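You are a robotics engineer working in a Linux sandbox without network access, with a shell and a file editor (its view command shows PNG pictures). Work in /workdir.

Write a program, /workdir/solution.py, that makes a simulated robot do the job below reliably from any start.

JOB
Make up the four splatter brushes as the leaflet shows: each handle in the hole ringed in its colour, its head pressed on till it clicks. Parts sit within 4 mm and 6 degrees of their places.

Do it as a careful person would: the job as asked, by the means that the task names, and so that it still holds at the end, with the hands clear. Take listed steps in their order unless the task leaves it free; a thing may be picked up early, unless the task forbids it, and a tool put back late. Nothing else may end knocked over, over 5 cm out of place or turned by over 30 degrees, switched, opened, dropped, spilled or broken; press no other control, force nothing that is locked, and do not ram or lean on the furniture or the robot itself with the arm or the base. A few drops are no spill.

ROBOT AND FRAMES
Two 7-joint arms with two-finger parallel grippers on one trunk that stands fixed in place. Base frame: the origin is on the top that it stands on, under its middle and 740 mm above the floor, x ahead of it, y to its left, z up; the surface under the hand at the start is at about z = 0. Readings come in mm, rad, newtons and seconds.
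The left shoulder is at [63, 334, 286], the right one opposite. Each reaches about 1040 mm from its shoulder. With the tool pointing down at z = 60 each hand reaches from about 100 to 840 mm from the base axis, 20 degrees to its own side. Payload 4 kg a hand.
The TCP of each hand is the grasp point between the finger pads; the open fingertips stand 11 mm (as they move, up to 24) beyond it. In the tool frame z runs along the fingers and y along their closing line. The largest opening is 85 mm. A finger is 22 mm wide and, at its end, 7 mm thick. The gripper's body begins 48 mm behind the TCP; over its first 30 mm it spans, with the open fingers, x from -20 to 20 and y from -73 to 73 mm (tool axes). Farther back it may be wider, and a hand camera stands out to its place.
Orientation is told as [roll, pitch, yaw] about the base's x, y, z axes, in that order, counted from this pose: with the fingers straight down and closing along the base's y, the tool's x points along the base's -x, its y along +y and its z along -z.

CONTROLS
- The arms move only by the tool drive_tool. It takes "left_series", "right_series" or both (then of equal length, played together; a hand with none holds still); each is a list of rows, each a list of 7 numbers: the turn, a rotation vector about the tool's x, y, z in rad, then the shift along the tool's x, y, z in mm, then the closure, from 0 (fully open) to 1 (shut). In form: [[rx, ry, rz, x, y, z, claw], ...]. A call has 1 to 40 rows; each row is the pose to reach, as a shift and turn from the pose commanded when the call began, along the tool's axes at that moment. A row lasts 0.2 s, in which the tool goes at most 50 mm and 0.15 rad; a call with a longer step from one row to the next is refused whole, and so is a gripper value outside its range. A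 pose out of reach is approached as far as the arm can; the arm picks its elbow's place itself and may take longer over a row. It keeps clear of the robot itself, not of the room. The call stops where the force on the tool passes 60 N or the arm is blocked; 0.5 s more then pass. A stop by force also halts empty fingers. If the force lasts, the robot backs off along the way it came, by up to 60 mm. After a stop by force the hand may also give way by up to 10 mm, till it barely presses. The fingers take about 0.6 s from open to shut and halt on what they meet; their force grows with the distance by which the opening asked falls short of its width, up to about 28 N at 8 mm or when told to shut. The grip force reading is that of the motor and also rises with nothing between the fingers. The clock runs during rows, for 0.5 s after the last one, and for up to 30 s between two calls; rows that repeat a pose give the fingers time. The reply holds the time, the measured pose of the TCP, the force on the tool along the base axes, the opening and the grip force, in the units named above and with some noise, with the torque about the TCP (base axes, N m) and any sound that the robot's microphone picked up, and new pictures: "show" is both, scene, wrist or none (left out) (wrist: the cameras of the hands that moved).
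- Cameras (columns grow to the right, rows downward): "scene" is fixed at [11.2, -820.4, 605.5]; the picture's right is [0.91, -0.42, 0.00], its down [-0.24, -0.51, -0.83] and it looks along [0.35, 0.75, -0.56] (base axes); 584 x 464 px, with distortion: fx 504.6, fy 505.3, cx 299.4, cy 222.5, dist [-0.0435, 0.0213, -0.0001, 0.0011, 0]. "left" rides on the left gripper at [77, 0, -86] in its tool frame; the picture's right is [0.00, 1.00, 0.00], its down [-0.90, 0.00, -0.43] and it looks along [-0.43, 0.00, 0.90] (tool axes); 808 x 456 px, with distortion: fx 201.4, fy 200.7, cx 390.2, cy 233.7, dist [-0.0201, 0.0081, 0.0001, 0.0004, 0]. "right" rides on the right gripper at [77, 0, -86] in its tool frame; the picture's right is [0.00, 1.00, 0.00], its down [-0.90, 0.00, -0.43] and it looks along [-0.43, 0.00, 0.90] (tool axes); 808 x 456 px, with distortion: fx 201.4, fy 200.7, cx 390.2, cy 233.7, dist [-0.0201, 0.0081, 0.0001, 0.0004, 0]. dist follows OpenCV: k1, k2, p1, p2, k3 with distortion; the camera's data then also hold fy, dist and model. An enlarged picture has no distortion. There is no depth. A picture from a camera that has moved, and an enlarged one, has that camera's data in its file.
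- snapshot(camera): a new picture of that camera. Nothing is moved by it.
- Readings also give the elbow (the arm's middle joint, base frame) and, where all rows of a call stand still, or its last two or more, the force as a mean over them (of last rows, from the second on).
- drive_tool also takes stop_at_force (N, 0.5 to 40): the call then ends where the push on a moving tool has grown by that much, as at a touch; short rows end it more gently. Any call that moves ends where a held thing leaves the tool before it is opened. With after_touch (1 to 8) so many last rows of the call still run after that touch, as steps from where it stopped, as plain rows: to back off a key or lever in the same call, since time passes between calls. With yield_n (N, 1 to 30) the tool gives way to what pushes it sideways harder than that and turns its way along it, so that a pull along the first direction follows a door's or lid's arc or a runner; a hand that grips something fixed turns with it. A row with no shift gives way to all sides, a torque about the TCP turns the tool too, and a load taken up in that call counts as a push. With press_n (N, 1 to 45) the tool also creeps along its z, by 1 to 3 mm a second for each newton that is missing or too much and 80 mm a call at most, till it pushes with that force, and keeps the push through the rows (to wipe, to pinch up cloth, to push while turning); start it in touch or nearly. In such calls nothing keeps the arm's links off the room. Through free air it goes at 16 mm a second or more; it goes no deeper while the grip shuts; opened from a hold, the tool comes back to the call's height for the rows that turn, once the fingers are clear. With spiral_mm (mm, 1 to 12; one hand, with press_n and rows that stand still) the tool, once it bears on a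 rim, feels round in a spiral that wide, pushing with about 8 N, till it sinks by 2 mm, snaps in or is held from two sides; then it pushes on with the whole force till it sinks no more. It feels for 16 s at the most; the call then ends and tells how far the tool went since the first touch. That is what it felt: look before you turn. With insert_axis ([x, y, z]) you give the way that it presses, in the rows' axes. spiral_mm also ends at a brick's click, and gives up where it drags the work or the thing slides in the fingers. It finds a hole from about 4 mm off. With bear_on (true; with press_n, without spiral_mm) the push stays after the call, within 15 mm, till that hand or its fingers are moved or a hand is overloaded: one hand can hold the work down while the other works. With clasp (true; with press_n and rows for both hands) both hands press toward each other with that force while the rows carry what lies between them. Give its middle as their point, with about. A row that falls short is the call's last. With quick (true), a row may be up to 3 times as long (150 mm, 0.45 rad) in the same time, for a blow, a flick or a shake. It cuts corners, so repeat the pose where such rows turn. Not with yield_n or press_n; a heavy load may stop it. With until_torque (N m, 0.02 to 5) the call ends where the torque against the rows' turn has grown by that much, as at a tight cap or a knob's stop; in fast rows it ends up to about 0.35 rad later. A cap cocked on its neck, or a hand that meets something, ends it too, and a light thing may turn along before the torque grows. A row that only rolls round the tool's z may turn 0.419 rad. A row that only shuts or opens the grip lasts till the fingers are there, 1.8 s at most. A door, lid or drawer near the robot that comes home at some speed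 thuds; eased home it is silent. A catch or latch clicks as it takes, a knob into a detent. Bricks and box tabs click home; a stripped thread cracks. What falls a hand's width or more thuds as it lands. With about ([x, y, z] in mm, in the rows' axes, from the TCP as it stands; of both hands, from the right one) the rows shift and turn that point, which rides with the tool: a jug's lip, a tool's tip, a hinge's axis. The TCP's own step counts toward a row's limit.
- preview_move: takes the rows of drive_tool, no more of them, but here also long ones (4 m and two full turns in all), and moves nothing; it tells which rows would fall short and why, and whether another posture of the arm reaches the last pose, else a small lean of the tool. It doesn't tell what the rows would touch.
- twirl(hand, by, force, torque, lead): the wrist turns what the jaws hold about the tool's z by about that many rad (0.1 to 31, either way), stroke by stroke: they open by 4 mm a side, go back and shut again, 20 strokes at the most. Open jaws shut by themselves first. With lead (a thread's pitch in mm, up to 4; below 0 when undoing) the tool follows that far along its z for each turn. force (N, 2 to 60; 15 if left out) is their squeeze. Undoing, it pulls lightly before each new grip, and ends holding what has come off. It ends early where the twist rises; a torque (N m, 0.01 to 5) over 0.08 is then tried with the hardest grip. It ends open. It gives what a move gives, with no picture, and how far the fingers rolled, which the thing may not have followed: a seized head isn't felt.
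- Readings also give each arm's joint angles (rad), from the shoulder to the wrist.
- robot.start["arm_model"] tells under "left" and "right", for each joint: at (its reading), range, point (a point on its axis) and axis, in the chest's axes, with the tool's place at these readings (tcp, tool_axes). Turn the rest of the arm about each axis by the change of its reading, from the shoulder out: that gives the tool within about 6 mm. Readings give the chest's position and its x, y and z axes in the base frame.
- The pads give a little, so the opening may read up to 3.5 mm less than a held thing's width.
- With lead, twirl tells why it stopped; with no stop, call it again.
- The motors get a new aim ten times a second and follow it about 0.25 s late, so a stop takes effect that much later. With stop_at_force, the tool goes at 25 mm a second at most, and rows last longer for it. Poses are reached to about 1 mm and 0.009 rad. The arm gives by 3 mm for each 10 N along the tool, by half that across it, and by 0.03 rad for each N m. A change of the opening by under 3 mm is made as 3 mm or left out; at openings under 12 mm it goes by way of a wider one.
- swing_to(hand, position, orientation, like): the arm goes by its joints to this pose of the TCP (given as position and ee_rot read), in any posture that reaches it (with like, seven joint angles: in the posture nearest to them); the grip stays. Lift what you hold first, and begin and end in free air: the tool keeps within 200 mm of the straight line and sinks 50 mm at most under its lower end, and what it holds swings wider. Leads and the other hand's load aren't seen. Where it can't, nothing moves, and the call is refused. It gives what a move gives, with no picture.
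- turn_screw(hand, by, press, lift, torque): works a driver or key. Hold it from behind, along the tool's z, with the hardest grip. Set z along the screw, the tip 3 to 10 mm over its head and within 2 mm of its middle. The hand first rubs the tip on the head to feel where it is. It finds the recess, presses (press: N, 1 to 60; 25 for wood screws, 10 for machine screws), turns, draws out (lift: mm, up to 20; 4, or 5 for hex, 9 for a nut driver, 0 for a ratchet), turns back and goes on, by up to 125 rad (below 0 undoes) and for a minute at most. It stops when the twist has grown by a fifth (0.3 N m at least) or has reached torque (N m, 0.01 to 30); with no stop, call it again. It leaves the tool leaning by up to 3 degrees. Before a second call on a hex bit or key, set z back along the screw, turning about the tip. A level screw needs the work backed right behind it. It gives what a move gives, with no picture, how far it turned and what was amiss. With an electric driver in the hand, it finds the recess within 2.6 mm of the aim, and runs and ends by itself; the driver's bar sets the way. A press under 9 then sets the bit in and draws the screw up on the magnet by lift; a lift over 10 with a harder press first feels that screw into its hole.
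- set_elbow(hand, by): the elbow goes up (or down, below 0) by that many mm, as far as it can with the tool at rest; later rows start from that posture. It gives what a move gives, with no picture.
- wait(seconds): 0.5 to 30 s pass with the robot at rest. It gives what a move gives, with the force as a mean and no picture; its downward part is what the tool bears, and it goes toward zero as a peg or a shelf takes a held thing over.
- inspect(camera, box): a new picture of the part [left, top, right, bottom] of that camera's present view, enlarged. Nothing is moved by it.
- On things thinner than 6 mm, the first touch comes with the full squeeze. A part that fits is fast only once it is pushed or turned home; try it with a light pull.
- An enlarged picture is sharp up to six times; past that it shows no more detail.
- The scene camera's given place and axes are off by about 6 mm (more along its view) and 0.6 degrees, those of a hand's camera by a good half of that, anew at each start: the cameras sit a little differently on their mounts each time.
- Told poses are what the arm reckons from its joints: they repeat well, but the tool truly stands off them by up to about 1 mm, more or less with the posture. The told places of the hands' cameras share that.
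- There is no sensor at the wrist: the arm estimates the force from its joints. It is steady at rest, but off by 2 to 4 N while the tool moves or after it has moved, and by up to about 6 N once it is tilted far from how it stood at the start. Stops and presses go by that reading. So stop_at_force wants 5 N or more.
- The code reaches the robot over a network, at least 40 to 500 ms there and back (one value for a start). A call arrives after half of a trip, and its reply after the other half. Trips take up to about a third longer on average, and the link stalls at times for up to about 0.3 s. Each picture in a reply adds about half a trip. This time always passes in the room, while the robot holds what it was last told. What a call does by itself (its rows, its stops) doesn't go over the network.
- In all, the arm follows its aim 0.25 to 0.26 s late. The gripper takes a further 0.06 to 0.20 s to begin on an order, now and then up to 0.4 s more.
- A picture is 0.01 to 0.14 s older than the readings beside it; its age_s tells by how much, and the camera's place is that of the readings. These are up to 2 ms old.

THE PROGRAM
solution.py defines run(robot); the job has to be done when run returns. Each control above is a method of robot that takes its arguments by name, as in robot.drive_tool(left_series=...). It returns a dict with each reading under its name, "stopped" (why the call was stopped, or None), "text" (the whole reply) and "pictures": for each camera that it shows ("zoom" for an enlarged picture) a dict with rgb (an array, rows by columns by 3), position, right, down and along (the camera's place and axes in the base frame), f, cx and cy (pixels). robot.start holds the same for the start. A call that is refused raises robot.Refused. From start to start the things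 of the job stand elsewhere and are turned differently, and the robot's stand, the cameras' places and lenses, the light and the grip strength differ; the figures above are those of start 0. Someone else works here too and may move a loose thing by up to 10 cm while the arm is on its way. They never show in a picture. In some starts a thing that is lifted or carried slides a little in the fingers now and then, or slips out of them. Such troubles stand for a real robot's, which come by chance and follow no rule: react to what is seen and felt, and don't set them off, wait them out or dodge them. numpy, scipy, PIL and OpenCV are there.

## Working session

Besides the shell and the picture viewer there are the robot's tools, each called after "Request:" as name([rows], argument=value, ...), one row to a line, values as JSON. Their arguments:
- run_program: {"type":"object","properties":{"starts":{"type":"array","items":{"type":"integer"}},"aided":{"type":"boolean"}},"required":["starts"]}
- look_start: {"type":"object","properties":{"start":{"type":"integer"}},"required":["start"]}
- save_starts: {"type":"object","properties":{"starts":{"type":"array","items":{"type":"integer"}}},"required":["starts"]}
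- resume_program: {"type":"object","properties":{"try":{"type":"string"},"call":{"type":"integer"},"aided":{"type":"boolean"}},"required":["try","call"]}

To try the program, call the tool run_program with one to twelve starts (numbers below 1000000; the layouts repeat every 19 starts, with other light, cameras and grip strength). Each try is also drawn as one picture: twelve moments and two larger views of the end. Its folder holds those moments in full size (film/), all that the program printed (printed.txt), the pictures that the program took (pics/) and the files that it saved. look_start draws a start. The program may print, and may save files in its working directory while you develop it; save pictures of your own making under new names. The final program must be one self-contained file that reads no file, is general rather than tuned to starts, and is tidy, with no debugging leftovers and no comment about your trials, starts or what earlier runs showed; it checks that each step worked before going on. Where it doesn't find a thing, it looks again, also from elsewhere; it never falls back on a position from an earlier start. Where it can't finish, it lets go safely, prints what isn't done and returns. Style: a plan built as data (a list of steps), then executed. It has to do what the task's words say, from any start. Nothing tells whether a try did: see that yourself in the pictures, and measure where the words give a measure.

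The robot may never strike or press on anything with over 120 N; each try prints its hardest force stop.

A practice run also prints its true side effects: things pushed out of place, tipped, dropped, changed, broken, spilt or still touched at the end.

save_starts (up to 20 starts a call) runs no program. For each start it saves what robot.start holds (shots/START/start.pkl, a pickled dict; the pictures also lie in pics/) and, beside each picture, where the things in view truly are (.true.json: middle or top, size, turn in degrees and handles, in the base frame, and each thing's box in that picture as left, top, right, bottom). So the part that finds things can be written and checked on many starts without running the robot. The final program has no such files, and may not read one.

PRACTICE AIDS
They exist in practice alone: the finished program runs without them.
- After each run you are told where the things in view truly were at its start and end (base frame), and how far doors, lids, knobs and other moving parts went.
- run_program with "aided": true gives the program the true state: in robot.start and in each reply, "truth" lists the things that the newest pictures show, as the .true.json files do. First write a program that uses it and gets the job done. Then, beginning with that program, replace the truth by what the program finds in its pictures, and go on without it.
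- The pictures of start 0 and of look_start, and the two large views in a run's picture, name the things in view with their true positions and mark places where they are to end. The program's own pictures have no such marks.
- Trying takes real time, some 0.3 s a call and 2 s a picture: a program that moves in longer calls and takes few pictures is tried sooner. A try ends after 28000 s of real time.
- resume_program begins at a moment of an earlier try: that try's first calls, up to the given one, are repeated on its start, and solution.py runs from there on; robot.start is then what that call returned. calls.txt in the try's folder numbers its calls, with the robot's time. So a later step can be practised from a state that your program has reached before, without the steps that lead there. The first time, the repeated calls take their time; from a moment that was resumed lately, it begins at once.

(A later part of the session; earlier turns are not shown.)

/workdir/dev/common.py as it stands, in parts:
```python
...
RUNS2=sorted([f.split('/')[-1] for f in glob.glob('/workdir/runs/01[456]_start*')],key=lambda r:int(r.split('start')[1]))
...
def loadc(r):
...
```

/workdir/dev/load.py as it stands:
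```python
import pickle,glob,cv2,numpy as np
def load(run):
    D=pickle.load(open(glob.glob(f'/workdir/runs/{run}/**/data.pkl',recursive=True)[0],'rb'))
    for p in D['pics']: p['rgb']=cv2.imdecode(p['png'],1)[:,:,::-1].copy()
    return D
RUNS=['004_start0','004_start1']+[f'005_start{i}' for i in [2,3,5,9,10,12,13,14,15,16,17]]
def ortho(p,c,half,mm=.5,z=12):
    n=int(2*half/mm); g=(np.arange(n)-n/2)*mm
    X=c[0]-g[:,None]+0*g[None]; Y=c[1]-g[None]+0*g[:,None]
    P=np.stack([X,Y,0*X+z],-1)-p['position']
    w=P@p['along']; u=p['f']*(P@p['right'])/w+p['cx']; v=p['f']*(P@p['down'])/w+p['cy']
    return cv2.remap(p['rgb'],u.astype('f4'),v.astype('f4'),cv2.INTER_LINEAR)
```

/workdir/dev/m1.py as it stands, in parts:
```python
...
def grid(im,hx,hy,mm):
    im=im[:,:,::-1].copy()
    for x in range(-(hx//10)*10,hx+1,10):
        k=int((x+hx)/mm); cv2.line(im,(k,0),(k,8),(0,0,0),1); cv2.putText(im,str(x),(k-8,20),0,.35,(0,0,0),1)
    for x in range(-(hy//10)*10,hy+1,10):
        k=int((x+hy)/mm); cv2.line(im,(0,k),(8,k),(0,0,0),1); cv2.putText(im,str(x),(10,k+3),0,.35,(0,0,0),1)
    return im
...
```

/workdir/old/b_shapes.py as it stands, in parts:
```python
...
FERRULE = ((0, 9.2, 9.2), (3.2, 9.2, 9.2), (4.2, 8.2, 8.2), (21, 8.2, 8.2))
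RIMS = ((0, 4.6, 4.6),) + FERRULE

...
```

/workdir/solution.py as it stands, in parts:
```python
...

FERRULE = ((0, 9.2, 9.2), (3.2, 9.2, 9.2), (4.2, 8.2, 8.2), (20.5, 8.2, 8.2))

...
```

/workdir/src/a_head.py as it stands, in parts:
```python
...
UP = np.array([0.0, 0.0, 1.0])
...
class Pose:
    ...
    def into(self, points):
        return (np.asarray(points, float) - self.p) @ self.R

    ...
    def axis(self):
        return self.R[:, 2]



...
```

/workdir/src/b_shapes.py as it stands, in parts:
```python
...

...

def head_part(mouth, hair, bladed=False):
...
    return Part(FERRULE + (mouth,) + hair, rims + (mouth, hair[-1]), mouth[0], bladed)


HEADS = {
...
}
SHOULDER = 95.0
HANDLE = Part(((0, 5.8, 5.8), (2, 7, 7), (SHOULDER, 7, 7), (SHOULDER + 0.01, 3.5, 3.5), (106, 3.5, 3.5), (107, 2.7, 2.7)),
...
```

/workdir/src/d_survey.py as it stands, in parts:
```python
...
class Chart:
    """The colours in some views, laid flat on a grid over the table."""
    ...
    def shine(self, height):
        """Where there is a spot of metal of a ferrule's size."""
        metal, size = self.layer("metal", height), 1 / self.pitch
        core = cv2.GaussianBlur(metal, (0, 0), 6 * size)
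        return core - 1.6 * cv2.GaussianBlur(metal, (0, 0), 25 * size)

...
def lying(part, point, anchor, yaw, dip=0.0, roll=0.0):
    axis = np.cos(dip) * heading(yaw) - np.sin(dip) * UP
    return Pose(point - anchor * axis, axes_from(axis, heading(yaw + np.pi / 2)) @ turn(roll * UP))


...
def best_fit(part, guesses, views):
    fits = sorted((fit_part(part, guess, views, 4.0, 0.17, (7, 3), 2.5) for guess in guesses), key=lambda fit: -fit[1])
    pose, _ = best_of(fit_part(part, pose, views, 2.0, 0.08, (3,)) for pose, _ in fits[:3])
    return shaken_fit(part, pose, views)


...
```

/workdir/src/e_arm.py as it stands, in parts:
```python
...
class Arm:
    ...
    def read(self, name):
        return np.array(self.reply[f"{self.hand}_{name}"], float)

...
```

```bash
cd /workdir && python - <<'E'
s=open('src/b_shapes.py').read()
s=s.replace('FERRULE = ((0, 9.2, 9.2), (3.2, 9.2, 9.2), (4.2, 8.2, 8.2), (20.5, 8.2, 8.2))','FERRULE = ((0, 9.3, 9.3), (3.1, 9.3, 9.3), (4.1, 8.35, 8.35), (20.1, 8.35, 8.35))')
s=s.replace('((0, 4.6, 4.6),)','((0, 4.8, 4.8),)')
i=s.index('HEADS = {'); j=s.index('SHOULDER = ')
s=s[:i]+'''HEADS = {
    "flat": head_part((32.1, 9.5, 3.2), ((45, 10.5, 2.9), (55.5, 10, 0.8)), True),
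    "stencil": head_part((32.1, 8.35, 8.35), ((51.5, 9.5, 9.5),)),
    "fan": head_part((32.1, 4.9, 3.0), ((50, 18.5, 1.8), (53.6, 10, 1.5), (55.2, 2, 1.2)), True),
    "round": head_part((32.1, 4.8, 4.8), ((42.5, 4.9, 4.9), (51.5, 3.3, 3.3), (59, 0.6, 0.6))),
}
'''+s[j:]
open('src/b_shapes.py','w').write(s)
E
cd dev && cat > t13.py <<'E'
exec(open("/workdir/dev/common.py").read())
out={}
for r in RUNS2[int(sys.argv[1])::2]:
    D=loadc(r); T=D['truth']
    for n in HEADS:
        V=D['V'](n); c=np.array(T[n]['centre'],float); t0=time.time()
        C=Chart(V,c[0]+np.arange(-45,45,1.5),c[1]+np.arange(-45,45,1.5),D['mat']['right'])
        best=max(((C.shine(h)[20:40,20:40].max(),h) for h in (9,17,33,61)))
        s=C.shine(best[1])[15:45,15:45]; P=C.grid[15:45,15:45][np.unravel_index(s.argmax(),s.shape)]+best[1]*UP
        F={m:best_fit(sh,[lying(sh,P,16,y,.15) for y in np.arange(12)*np.pi/6],V) for m,sh in HEADS.items()}
        p,sc=F[n]; out[r,n]=(p.p,p.R,sc)
        print(r[9:],n,np.array([f[1] for f in F.values()]),'OK ' if max(F,key=lambda m:F[m][1])==n else 'BAD','%.2f'%(sc-max(F[m][1] for m in F if m!=n)),'dc',p.into(c)-[0,0,HEADS[n].length/2],'dtilt %.1f'%(np.degrees(np.arccos(p.axis[2]))-T[n]['tilt']),'roll %d'%np.degrees(np.arcsin(abs(p.R[2,0]))) if HEADS[n].bladed else '',flush=True)
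pickle.dump(out,open(f'heads{sys.argv[1]}.pk','wb'))
E
(python t13.py 0 > /tmp/a0 & python t13.py 1 > /tmp/a1; wait; cat /tmp/a0 /tmp/a1 | sort -k2,2 -k1,1n)
```

```text
0 fan [0.41 0.35 0.49 0.42] OK  0.07 dc [ 1.55 -0.08  0.46] dtilt 0.8 roll 10
1 fan [0.34 0.29 0.38 0.35] OK  0.03 dc [-0.16  0.33  0.58] dtilt 0.3 roll 17
2 fan [0.34 0.3  0.39 0.35] OK  0.03 dc [ 0.21 -0.32  0.95] dtilt -0.4 roll 5
3 fan [0.39 0.34 0.44 0.4 ] OK  0.04 dc [ 0.83 -0.08  0.12] dtilt -0.0 roll 1
4 fan [0.31 0.25 0.34 0.32] OK  0.02 dc [ 0.44 -0.28  0.62] dtilt 0.4 roll 9
5 fan [0.3  0.25 0.33 0.31] OK  0.02 dc [-1.07 -0.1   1.06] dtilt 1.3 roll 11
6 fan [0.31 0.27 0.33 0.3 ] OK  0.03 dc [-0.44 -0.56  0.21] dtilt 0.8 roll 17
7 fan [0.31 0.31 0.34 0.33] OK  0.02 dc [ 1.03  0.49 -0.53] dtilt 0.2 roll 8
8 fan [0.36 0.3  0.41 0.37] OK  0.04 dc [-0.09  0.38  0.51] dtilt -0.0 roll 3
9 fan [0.36 0.3  0.41 0.4 ] OK  0.01 dc [ 0.46 -0.17  0.95] dtilt 0.2 roll 10
10 fan [0.35 0.3  0.42 0.37] OK  0.05 dc [1.09 0.06 0.49] dtilt 0.7 roll 11
11 fan [0.31 0.28 0.33 0.31] OK  0.02 dc [ 0.17 -0.78 -0.35] dtilt 0.0 roll 42
12 fan [0.26 0.24 0.31 0.29] OK  0.02 dc [-0.35 -0.2   0.66] dtilt -0.1 roll 12
13 fan [0.35 0.29 0.38 0.35] OK  0.03 dc [ 0.34  0.25 -0.03] dtilt -0.3 roll 5
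14 fan [0.28 0.22 0.33 0.29] OK  0.03 dc [-0.02 -1.3   1.27] dtilt 0.4 roll 11
15 fan [0.27 0.24 0.31 0.28] OK  0.03 dc [-0.25  0.76  0.92] dtilt -0.0 roll 0
16 fan [0.39 0.34 0.42 0.39] OK  0.02 dc [-0.96  0.24  0.25] dtilt 0.4 roll 4
17 fan [0.29 0.25 0.35 0.31] OK  0.04 dc [-0.59 -0.05  1.42] dtilt -0.2 roll 5
18 fan [0.36 0.31 0.43 0.39] OK  0.04 dc [-1.16 -0.24  0.27] dtilt 0.3 roll 8
0 flat [0.45 0.33 0.36 0.34] OK  0.09 dc [ 0.09 -0.38 -0.15] dtilt -1.0 roll 12
1 flat [0.49 0.36 0.41 0.39] OK  0.08 dc [0.31 0.03 0.19] dtilt -0.4 roll 0
2 flat [0.39 0.31 0.32 0.31] OK  0.07 dc [ 0.56 -0.02  0.89] dtilt 0.7 roll 8
3 flat [0.4  0.28 0.36 0.32] OK  0.04 dc [-0.39 -0.1   0.2 ] dtilt 0.1 roll 66
4 flat [0.37 0.29 0.31 0.29] OK  0.06 dc [-0.11  0.68  0.48] dtilt 0.5 roll 1
5 flat [0.41 0.32 0.33 0.32] OK  0.08 dc [ 0.44 -1.04  0.68] dtilt 0.2 roll 12
6 flat [0.37 0.34 0.35 0.33] OK  0.02 dc [-0.3  -0.28  0.35] dtilt -0.2 roll 11
7 flat [0.36 0.28 0.28 0.28] OK  0.07 dc [0.38 0.67 0.5 ] dtilt 0.3 roll 45
8 flat [0.33 0.26 0.26 0.27] OK  0.06 dc [-0.54 -0.32 -0.17] dtilt 0.1 roll 2
9 flat [0.4  0.32 0.3  0.29] OK  0.08 dc [ 0.   -0.56  0.59] dtilt -0.0 roll 12
10 flat [0.46 0.33 0.36 0.35] OK  0.09 dc [-0.77 -0.85  0.5 ] dtilt 0.8 roll 9
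11 flat [0.32 0.28 0.29 0.28] OK  0.03 dc [-0.55  0.12 -0.52] dtilt 0.0 roll 0
12 flat [0.4  0.29 0.33 0.31] OK  0.08 dc [-0.1   0.17  0.35] dtilt -0.2 roll 13
13 flat [0.43 0.31 0.36 0.35] OK  0.07 dc [-0.05  0.05 -0.01] dtilt -0.2 roll 2
14 flat [0.47 0.37 0.41 0.4 ] OK  0.06 dc [ 0.54 -0.01 -0.79] dtilt -0.0 roll 5
15 flat [0.4  0.29 0.31 0.3 ] OK  0.09 dc [ 1.66 -0.02 -0.36] dtilt 0.1 roll 1
16 flat [0.41 0.32 0.35 0.33] OK  0.07 dc [-1.85  0.11 -0.22] dtilt 0.2 roll 2
17 flat [0.37 0.28 0.31 0.3 ] OK  0.05 dc [-0.06 -0.16 -0.16] dtilt 0.5 roll 1
18 flat [0.47 0.33 0.37 0.35] OK  0.10 dc [-1.17  0.18 -0.12] dtilt 0.2 roll 0
0 round [0.27 0.23 0.31 0.37] OK  0.06 dc [-0.51 -0.13  0.53] dtilt -0.6 
1 round [0.32 0.27 0.34 0.39] OK  0.05 dc [-0.11  0.69  0.26] dtilt -0.4 
2 round [0.37 0.3  0.38 0.43] OK  0.06 dc [-0.43 -0.27  0.18] dtilt -0.0 
3 round [0.33 0.28 0.35 0.43] OK  0.08 dc [-0.42 -0.25  0.31] dtilt -0.2 
4 round [0.29 0.23 0.31 0.34] OK  0.03 dc [ 0.61 -0.53  0.08] dtilt -0.3 
5 round [0.24 0.17 0.27 0.29] OK  0.02 dc [0.47 1.08 0.41] dtilt -0.6 
6 round [0.35 0.3  0.39 0.43] OK  0.05 dc [0.21 0.64 0.36] dtilt -0.2 
7 round [0.28 0.23 0.3  0.34] OK  0.04 dc [-0.39  0.17  0.3 ] dtilt 0.1 
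8 round [0.25 0.2  0.27 0.32] OK  0.04 dc [-0.25  0.2   0.28] dtilt -0.0 
9 round [0.25 0.2  0.28 0.34] OK  0.05 dc [0.07 0.1  0.21] dtilt 0.2 
10 round [0.35 0.29 0.37 0.45] OK  0.08 dc [0.13 0.18 0.55] dtilt 0.0 
11 round [0.33 0.28 0.36 0.43] OK  0.07 dc [ 0.39 -0.38  0.26] dtilt -0.2 
12 round [0.3  0.25 0.32 0.39] OK  0.07 dc [-0.13  0.25  0.49] dtilt -0.7 
13 round [0.28 0.21 0.28 0.31] OK  0.03 dc [ 1.03 -0.76  0.71] dtilt 0.6 
14 round [0.3  0.26 0.3  0.35] OK  0.05 dc [ 0.65 -0.07 -1.08] dtilt -0.6 
15 round [0.33 0.27 0.32 0.35] OK  0.03 dc [-0.47 -0.77 -0.93] dtilt 0.8 
16 round [0.33 0.27 0.37 0.43] OK  0.06 dc [ 0.54 -0.52 -0.27] dtilt -0.2 
17 round [0.31 0.25 0.32 0.36] OK  0.04 dc [-0.19 -0.87  0.02] dtilt 0.3 
18 round [0.31 0.25 0.32 0.37] OK  0.05 dc [0.67 0.08 0.77] dtilt 0.6 
0 stencil [0.3  0.35 0.29 0.29] OK  0.05 dc [-0.55  0.07  0.57] dtilt -0.3 
1 stencil [0.32 0.42 0.32 0.32] OK  0.09 dc [ 0.14 -0.06 -0.09] dtilt 0.2 
2 stencil [0.34 0.41 0.33 0.31] OK  0.07 dc [-0.16 -0.07 -0.16] dtilt 0.5 
3 stencil [0.29 0.38 0.29 0.28] OK  0.09 dc [ 0.05 -0.1   0.52] dtilt -0.1 
4 stencil [0.28 0.32 0.27 0.25] OK  0.04 dc [-0.2   0.27  0.95] dtilt -0.6 
5 stencil [0.22 0.28 0.21 0.2 ] OK  0.06 dc [-1.14 -0.06  0.14] dtilt 1.8 
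6 stencil [0.25 0.29 0.24 0.24] OK  0.04 dc [ 0.47 -0.34 -0.17] dtilt -0.6 
7 stencil [0.25 0.28 0.23 0.22] OK  0.03 dc [ 0.33 -0.65 -0.47] dtilt -0.2 
8 stencil [0.3  0.36 0.29 0.27] OK  0.06 dc [ 0.14 -1.93  0.5 ] dtilt -0.4 
9 stencil [0.27 0.34 0.25 0.25] OK  0.07 dc [ 0.51 -0.64  0.21] dtilt 0.2 
10 stencil [0.29 0.4  0.28 0.28] OK  0.11 dc [ 0.45 -0.1   1.18] dtilt -0.1 
11 stencil [0.27 0.28 0.26 0.25] OK  0.01 dc [0.09 0.25 0.34] dtilt 0.7 
12 stencil [0.25 0.32 0.25 0.25] OK  0.06 dc [-0.43 -0.76  0.37] dtilt 0.0 
13 stencil [0.26 0.33 0.26 0.25] OK  0.07 dc [ 0.61 -0.36 -0.46] dtilt -0.5 
14 stencil [0.25 0.35 0.24 0.19] OK  0.09 dc [ 0.47 -0.18  1.19] dtilt 1.2 
15 stencil [0.26 0.31 0.26 0.25] OK  0.06 dc [ 0.87 -0.67  0.2 ] dtilt -0.5 
16 stencil [0.27 0.34 0.26 0.25] OK  0.07 dc [-1.18  0.29 -0.47] dtilt 0.3 
17 stencil [0.31 0.45 0.3  0.29] OK  0.14 dc [-0.26 -0.71  0.1 ] dtilt 0.4 
18 stencil [0.23 0.3  0.24 0.21] OK  0.06 dc [0.06 0.21 0.86] dtilt -0.1 
```

```bash
cd /workdir && ls -la . src dev && cat src/a_head.py src/b_shapes.py
```

```text
.:
total 76
drwxr-xr-x 10 agent agent  4096 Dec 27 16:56 .
drwxr-xr-x 22 root  root   4096 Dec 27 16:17 ..
drwxr-xr-x  2 agent agent  4096 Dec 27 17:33 dev
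drwxr-xr-x  2 agent agent  4096 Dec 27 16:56 old
drwxr-xr-x  2 agent agent  4096 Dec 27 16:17 pics
drwxr-xr-x 47 agent agent  4096 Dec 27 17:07 runs
drwxr-xr-x 25 agent agent  4096 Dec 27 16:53 shots
-rw-r--r--  1 agent agent 34758 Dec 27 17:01 solution.py
drwxr-xr-x  2 agent agent  4096 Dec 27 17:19 src
drwxr-xr-x  3 agent agent  4096 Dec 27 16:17 start0
drwxr-xr-x  2 agent agent  4096 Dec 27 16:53 view

dev:
total 176
drwxr-xr-x  2 agent agent 4096 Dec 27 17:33 .
drwxr-xr-x 10 agent agent 4096 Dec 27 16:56 ..
-rw-r--r--  1 agent agent 2073 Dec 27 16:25 base.py
-rwxr-xr-x  1 agent agent  185 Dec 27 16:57 build.sh
-rw-r--r--  1 agent agent 1106 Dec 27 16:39 cal.pkl
-rw-r--r--  1 agent agent 6763 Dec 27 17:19 cal0.pk
-rw-r--r--  1 agent agent 6098 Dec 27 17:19 cal1.pk
-rw-r--r--  1 agent agent 2764 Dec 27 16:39 cal1.py
-rw-r--r--  1 agent agent 2765 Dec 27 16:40 cal1t.py
-rw-r--r--  1 agent agent 1395 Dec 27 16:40 cal2.py
-rw-r--r--  1 agent agent 1421 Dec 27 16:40 cal2t.py
-rw-r--r--  1 agent agent 1106 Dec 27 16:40 calT.pkl
-rw-r--r--  1 agent agent 1349 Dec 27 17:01 collect.py
-rw-r--r--  1 agent agent 1909 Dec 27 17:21 common.py
-rw-r--r--  1 agent agent 1782 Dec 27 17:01 dbg.py
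-rw-r--r--  1 agent agent  746 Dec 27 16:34 exp.py
-rw-r--r--  1 agent agent 5144 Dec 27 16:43 fit0.pkl
-rw-r--r--  1 agent agent 4423 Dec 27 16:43 fit1.pkl
-rw-r--r--  1 agent agent 7305 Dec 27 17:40 heads0.pk
-rw-r--r--  1 agent agent 6584 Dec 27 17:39 heads1.pk
-rw-r--r--  1 agent agent 2076 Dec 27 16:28 kin.py
-rw-r--r--  1 agent agent  671 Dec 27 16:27 load.py
-rw-r--r--  1 agent agent 1575 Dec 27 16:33 m1.py
-rw-r--r--  1 agent agent 1373 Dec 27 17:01 mock.py
-rw-r--r--  1 agent agent  720 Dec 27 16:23 mont.py
-rw-r--r--  1 agent agent 1022 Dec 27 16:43 t1.py
-rw-r--r--  1 agent agent  960 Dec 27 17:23 t10.py
-rw-r--r--  1 agent agent  317 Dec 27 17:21 t11.py
-rw-r--r--  1 agent agent 1986 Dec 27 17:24 t12.py
-rw-r--r--  1 agent agent 1029 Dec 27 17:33 t13.py
-rw-r--r--  1 agent agent  690 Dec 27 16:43 t2.py
-rw-r--r--  1 agent agent 1706 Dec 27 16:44 t3.py
-rw-r--r--  1 agent agent  853 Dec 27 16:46 t4.py
-rw-r--r--  1 agent agent  301 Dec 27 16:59 t5.py
-rw-r--r--  1 agent agent  606 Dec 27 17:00 t6.py
-rw-r--r--  1 agent agent 1577 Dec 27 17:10 t7.py
-rw-r--r--  1 agent agent 1280 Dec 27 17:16 t8.py
-rw-r--r--  1 agent agent  750 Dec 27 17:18 t9.py

src:
total 60
drwxr-xr-x  2 agent agent  4096 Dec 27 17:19 .
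drwxr-xr-x 10 agent agent  4096 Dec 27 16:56 ..
-rw-r--r--  1 agent agent  3623 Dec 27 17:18 a_head.py
-rw-r--r--  1 agent agent  5607 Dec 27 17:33 b_shapes.py
-rw-r--r--  1 agent agent  9284 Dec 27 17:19 c_fit.py
-rw-r--r--  1 agent agent  7779 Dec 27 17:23 d_survey.py
-rw-r--r--  1 agent agent 12330 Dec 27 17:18 e_arm.py
-rw-r--r--  1 agent agent  3612 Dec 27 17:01 f_cell.py
"""Make up the four splatter brushes.

Each handle goes butt first into the hole ringed in its colour; then the flat,
stencil, fan and round heads are pressed onto them in the leaflet's order.
Lengths are in mm, angles in rad, places in the base frame unless said otherwise.
"""
import itertools
from dataclasses import dataclass, replace

import cv2
import numpy as np
from scipy import ndimage
from scipy.optimize import least_squares
from scipy.sparse.csgraph import dijkstra
from scipy.spatial.transform import Rotation

UP = np.array([0.0, 0.0, 1.0])
TOOL_DOWN = np.diag([-1.0, 1.0, -1.0])


class Trouble(Exception):
    """A step did not go as planned."""


# ---------------------------------------------------------------- geometry

def unit(v):
    v = np.asarray(v, float)
    return v / np.maximum(np.linalg.norm(v, axis=-1, keepdims=True), 1e-9)


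def turn(vector):
    return Rotation.from_rotvec(vector).as_matrix()


def turn_between(a, b):
    """Rotation vector, in the base frame, that takes the axes a to the axes b."""
    return Rotation.from_matrix(b @ np.swapaxes(a, -1, -2)).as_rotvec()


def axes_from(z, x):
    z = unit(z)
    x = unit(x - z * np.dot(x, z))
    return np.column_stack([x, np.cross(z, x), z])


def heading(angle):
    return np.array([np.cos(angle), np.sin(angle), 0.0])


def cross(a, b):
    return a[..., [1, 2, 0]] * b[..., [2, 0, 1]] - a[..., [2, 0, 1]] * b[..., [1, 2, 0]]


def angle_between(a, b):
    return float(np.arccos(np.clip(np.dot(unit(a), unit(b)), -1, 1)))


@dataclass(frozen=True)
class Pose:
    p: np.ndarray
    R: np.ndarray

    def __matmul__(self, other):
        return Pose(self.p + self.R @ other.p, self.R @ other.R)

    def inverse(self):
        return Pose(-self.R.T @ self.p, self.R.T)

    def out(self, points):
        return np.asarray(points, float) @ self.R.T + self.p

    def into(self, points):
        return (np.asarray(points, float) - self.p) @ self.R

    def shifted(self, by):
        return Pose(self.p + by, self.R)

    def along(self, length):
        return self.p + length * self.axis

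    @property
    def axis(self):
        return self.R[:, 2]



def level(x, y, z, yaw):
    return Pose(np.array([x, y, z], float), turn(yaw * UP))


def yaw_of(pose):
    return float(np.arctan2(pose.R[1, 0], pose.R[0, 0]))


@dataclass(frozen=True)
class Block:
    """An obstacle: a box about a pose, padded all round."""
    pose: Pose
    half: tuple
    padding: float = 0.0

    def at(self, frame):
        return replace(self, pose=frame @ self.pose)

    def distance(self, points):
        beyond = np.abs(self.pose.into(points)) - self.half
        outside = np.sqrt((np.maximum(beyond, 0) ** 2).sum(-1))
        return outside + np.minimum(beyond.max(-1), 0) - self.padding

    def hides(self, eye, points):
        eye, half = self.pose.into(eye), np.add(self.half, self.padding)
        shares = (np.array([[-half], [half]]) - eye) / (self.pose.into(points) - eye + 1e-9)
        enter, leave = shares.min(0).max(-1), shares.max(0).min(-1)
        return (enter < np.minimum(leave, 1)) & (leave > 0)


def box(middle, half, padding=0.0):
    return Block(level(*middle, 0), half, padding)


def rod(a, b, radius):
    a, b = np.asarray(a, float), np.asarray(b, float)
    return Block(Pose((a + b) / 2, axes_from(b - a, np.array([0.53, 0.67, 0.51]))),
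                 (0, 0, np.linalg.norm(b - a) / 2), radius)


def clearance(blocks, centres, radii=0.0):
    """Least distance between the blocks and each row of balls."""
    return np.min([(block.distance(centres) - radii).min(-1) for block in blocks], axis=0)


# ---------------------------------------------------------------- the things

def ellipse(x, y, z, a, b, spacing):
    t = np.linspace(0, 2 * np.pi, int(np.pi * (a + b) / spacing) + 1, endpoint=False)
    return (np.column_stack([x + a * np.cos(t), y + b * np.sin(t), np.full_like(t, z)]),
            np.column_stack([-a * np.sin(t), b * np.cos(t), np.zeros_like(t)]))


def joined(lines):
    points, tangents = zip(*lines)
    return np.vstack(points), unit(np.vstack(tangents))


@dataclass(frozen=True)
class Part:
    """A head or handle: elliptic sections (z, half width in x, in y) from the socket or butt up."""
    sections: tuple
    creases: tuple
    hair_from: float = np.inf
    bladed: bool = False

    @property
    def length(self):
        return self.sections[-1][0]

    def radii(self, z):
        s = np.array(self.sections)
        return [np.interp(z, s[:, 0], s[:, k], left=1e-3, right=1e-3) for k in (1, 2)]

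    def balls(self, pose):
        z = np.linspace(8, self.length - 8, int(self.length / 12))
        return np.column_stack([pose.along(z[:, None]), np.maximum(self.radii(z)[0], 9.5)])

    def blocks(self, pose):
        body = box((0, 0, self.length / 2), (0, 0, self.length / 2 - 5), self.sections[1][1])
        blades = [box((0, 0, z), (a - b, 0, 3), b) for z, a, b in self.sections if a > 12]
        return [solid.at(pose) for solid in (body, *blades)]

    def outline(self, eye, spacing):
        """Points and directions of the edges that the part shows to an eye in its own frame."""
        lines = [ellipse(0, 0, z, a, b, spacing) for z, a, b in self.creases]
        angles = np.linspace(0, 2 * np.pi, 73)
        cos, sin = np.cos(angles), np.sin(angles)
        for (z0, a0, b0), (z1, a1, b1) in zip(self.sections, self.sections[1:]):
            if z1 - z0 < 1.5:
                continue
            da, db = (a1 - a0) / (z1 - z0), (b1 - b0) / (z1 - z0)
            z = np.arange(z0 + 0.7, z1 - 0.5, spacing)[:, None]
            a, b = a0 + da * (z - z0), b0 + db * (z - z0)
            facing = (b * cos * (eye[0] - a * cos) + a * sin * (eye[1] - b * sin)
                      - (da * b * cos ** 2 + db * a * sin ** 2) * (eye[2] - z))
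            i, j = np.nonzero(facing[:, :-1] * facing[:, 1:] < 0)
            t = angles[j] + angles[1] * facing[i, j] / (facing[i, j] - facing[i, j + 1])
            lines.append((np.column_stack([a[i, 0] * np.cos(t), b[i, 0] * np.sin(t), z[i, 0]]),
                          np.column_stack([da * np.cos(t), db * np.sin(t), np.ones_like(t)])))
        points, tangents = joined(lines)
        ray = points[:, None] + unit(eye - points)[:, None] * np.array([0.5, 1, 2, 3.5, 6, 10, 15, 22])[:, None]
        a, b = self.radii(ray[..., 2])
        seen = ((ray[..., 0] / a) ** 2 + (ray[..., 1] / b) ** 2 > 0.985).all(1)
        return points[seen], tangents[seen]


@dataclass(frozen=True)
class Fixture:
    """A thing that stands level: its solids, and the circles (x, y, z, r) and slab that show as edges."""
    solids: tuple
    circles: tuple = ()
    slab: tuple = ()
    hair_from = np.inf

    def blocks(self, pose):
        return [solid.at(pose) for solid in self.solids]

    def outline(self, eye, spacing):
        lines = [ellipse(x, y, z, r, r, spacing) for x, y, z, r in self.circles]
        for out, along in itertools.permutations(np.eye(3)[:2], 2) if self.slab else ():
            run = np.arange(2 - along @ self.slab, along @ self.slab - 1, 2 * spacing)[:, None] * along
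            for side in (-1, 1):
                heights = (0, self.slab[2]) if side * out @ eye > out @ self.slab + 0.15 * eye[2] else self.slab[2:]
                lines += [(run + side * out * self.slab + z * UP, 0 * run + along) for z in heights]
        return joined(lines)


FERRULE = ((0, 9.3, 9.3), (3.1, 9.3, 9.3), (4.1, 8.35, 8.35), (20.1, 8.35, 8.35))


def head_part(mouth, hair, bladed=False):
    rims = ((0, 4.8, 4.8),) + (FERRULE if mouth[2] < 7 else FERRULE[:-1])
    return Part(FERRULE + (mouth,) + hair, rims + (mouth, hair[-1]), mouth[0], bladed)


HEADS = {
    "flat": head_part((32.1, 9.5, 3.2), ((45, 10.5, 2.9), (55.5, 10, 0.8)), True),
    "stencil": head_part((32.1, 8.35, 8.35), ((51.5, 9.5, 9.5),)),
    "fan": head_part((32.1, 4.9, 3.0), ((50, 18.5, 1.8), (53.6, 10, 1.5), (55.2, 2, 1.2)), True),
    "round": head_part((32.1, 4.8, 4.8), ((42.5, 4.9, 4.9), (51.5, 3.3, 3.3), (59, 0.6, 0.6))),
}
SHOULDER = 95.0
HANDLE = Part(((0, 5.8, 5.8), (2, 7, 7), (SHOULDER, 7, 7), (SHOULDER + 0.01, 3.5, 3.5), (106, 3.5, 3.5), (107, 2.7, 2.7)),
              ((0, 5.8, 5.8), (SHOULDER, 7, 7), (107, 2.7, 2.7)))

RINGS = {"red": -90.0, "blue": -30.0, "black": 30.0, "yellow": 90.0}
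RING_TOP, RING_RADIUS, HOLE_FLOOR = 52.0, 17.5, 20.5
PEGS = tuple(itertools.product((-35, 35), (-41, 41)))
FIXTURES = {
    "stand": Fixture((box((0, 0, 5), (120, 42, 5)), box((0, 0, 26), (117, 31, 26))),
                     circles=tuple((x, 0, RING_TOP, RING_RADIUS) for x in RINGS.values())),
    "rack": Fixture((box((0, 0, 4), (80, 110, 4)), *(box((x, 0, 16), (6.5, 96, 9)) for x in (-32.5, 32.5))),
                    slab=(80, 110, 8)),
    "board": Fixture((box((0, 0, 4), (75, 85, 4)), *(box((x, y, 10), (0.6, 0.6, 4.4), 2.7) for x, y in PEGS)),
                     circles=tuple((x, y, 17, 3.2) for x, y in PEGS), slab=(75, 85, 8)),
    "leaflet": Fixture((Block(Pose(np.array([85, 0, 123]), turn([0, 0.47, 0])), (20, 212, 150)),
                        box((145, 0, 100), (50, 212, 100)))),
}
WALL = box((435, 0, 500), (200, 900, 500))
SHAPES = {**FIXTURES, **HEADS, **dict.fromkeys(RINGS, HANDLE)}
```

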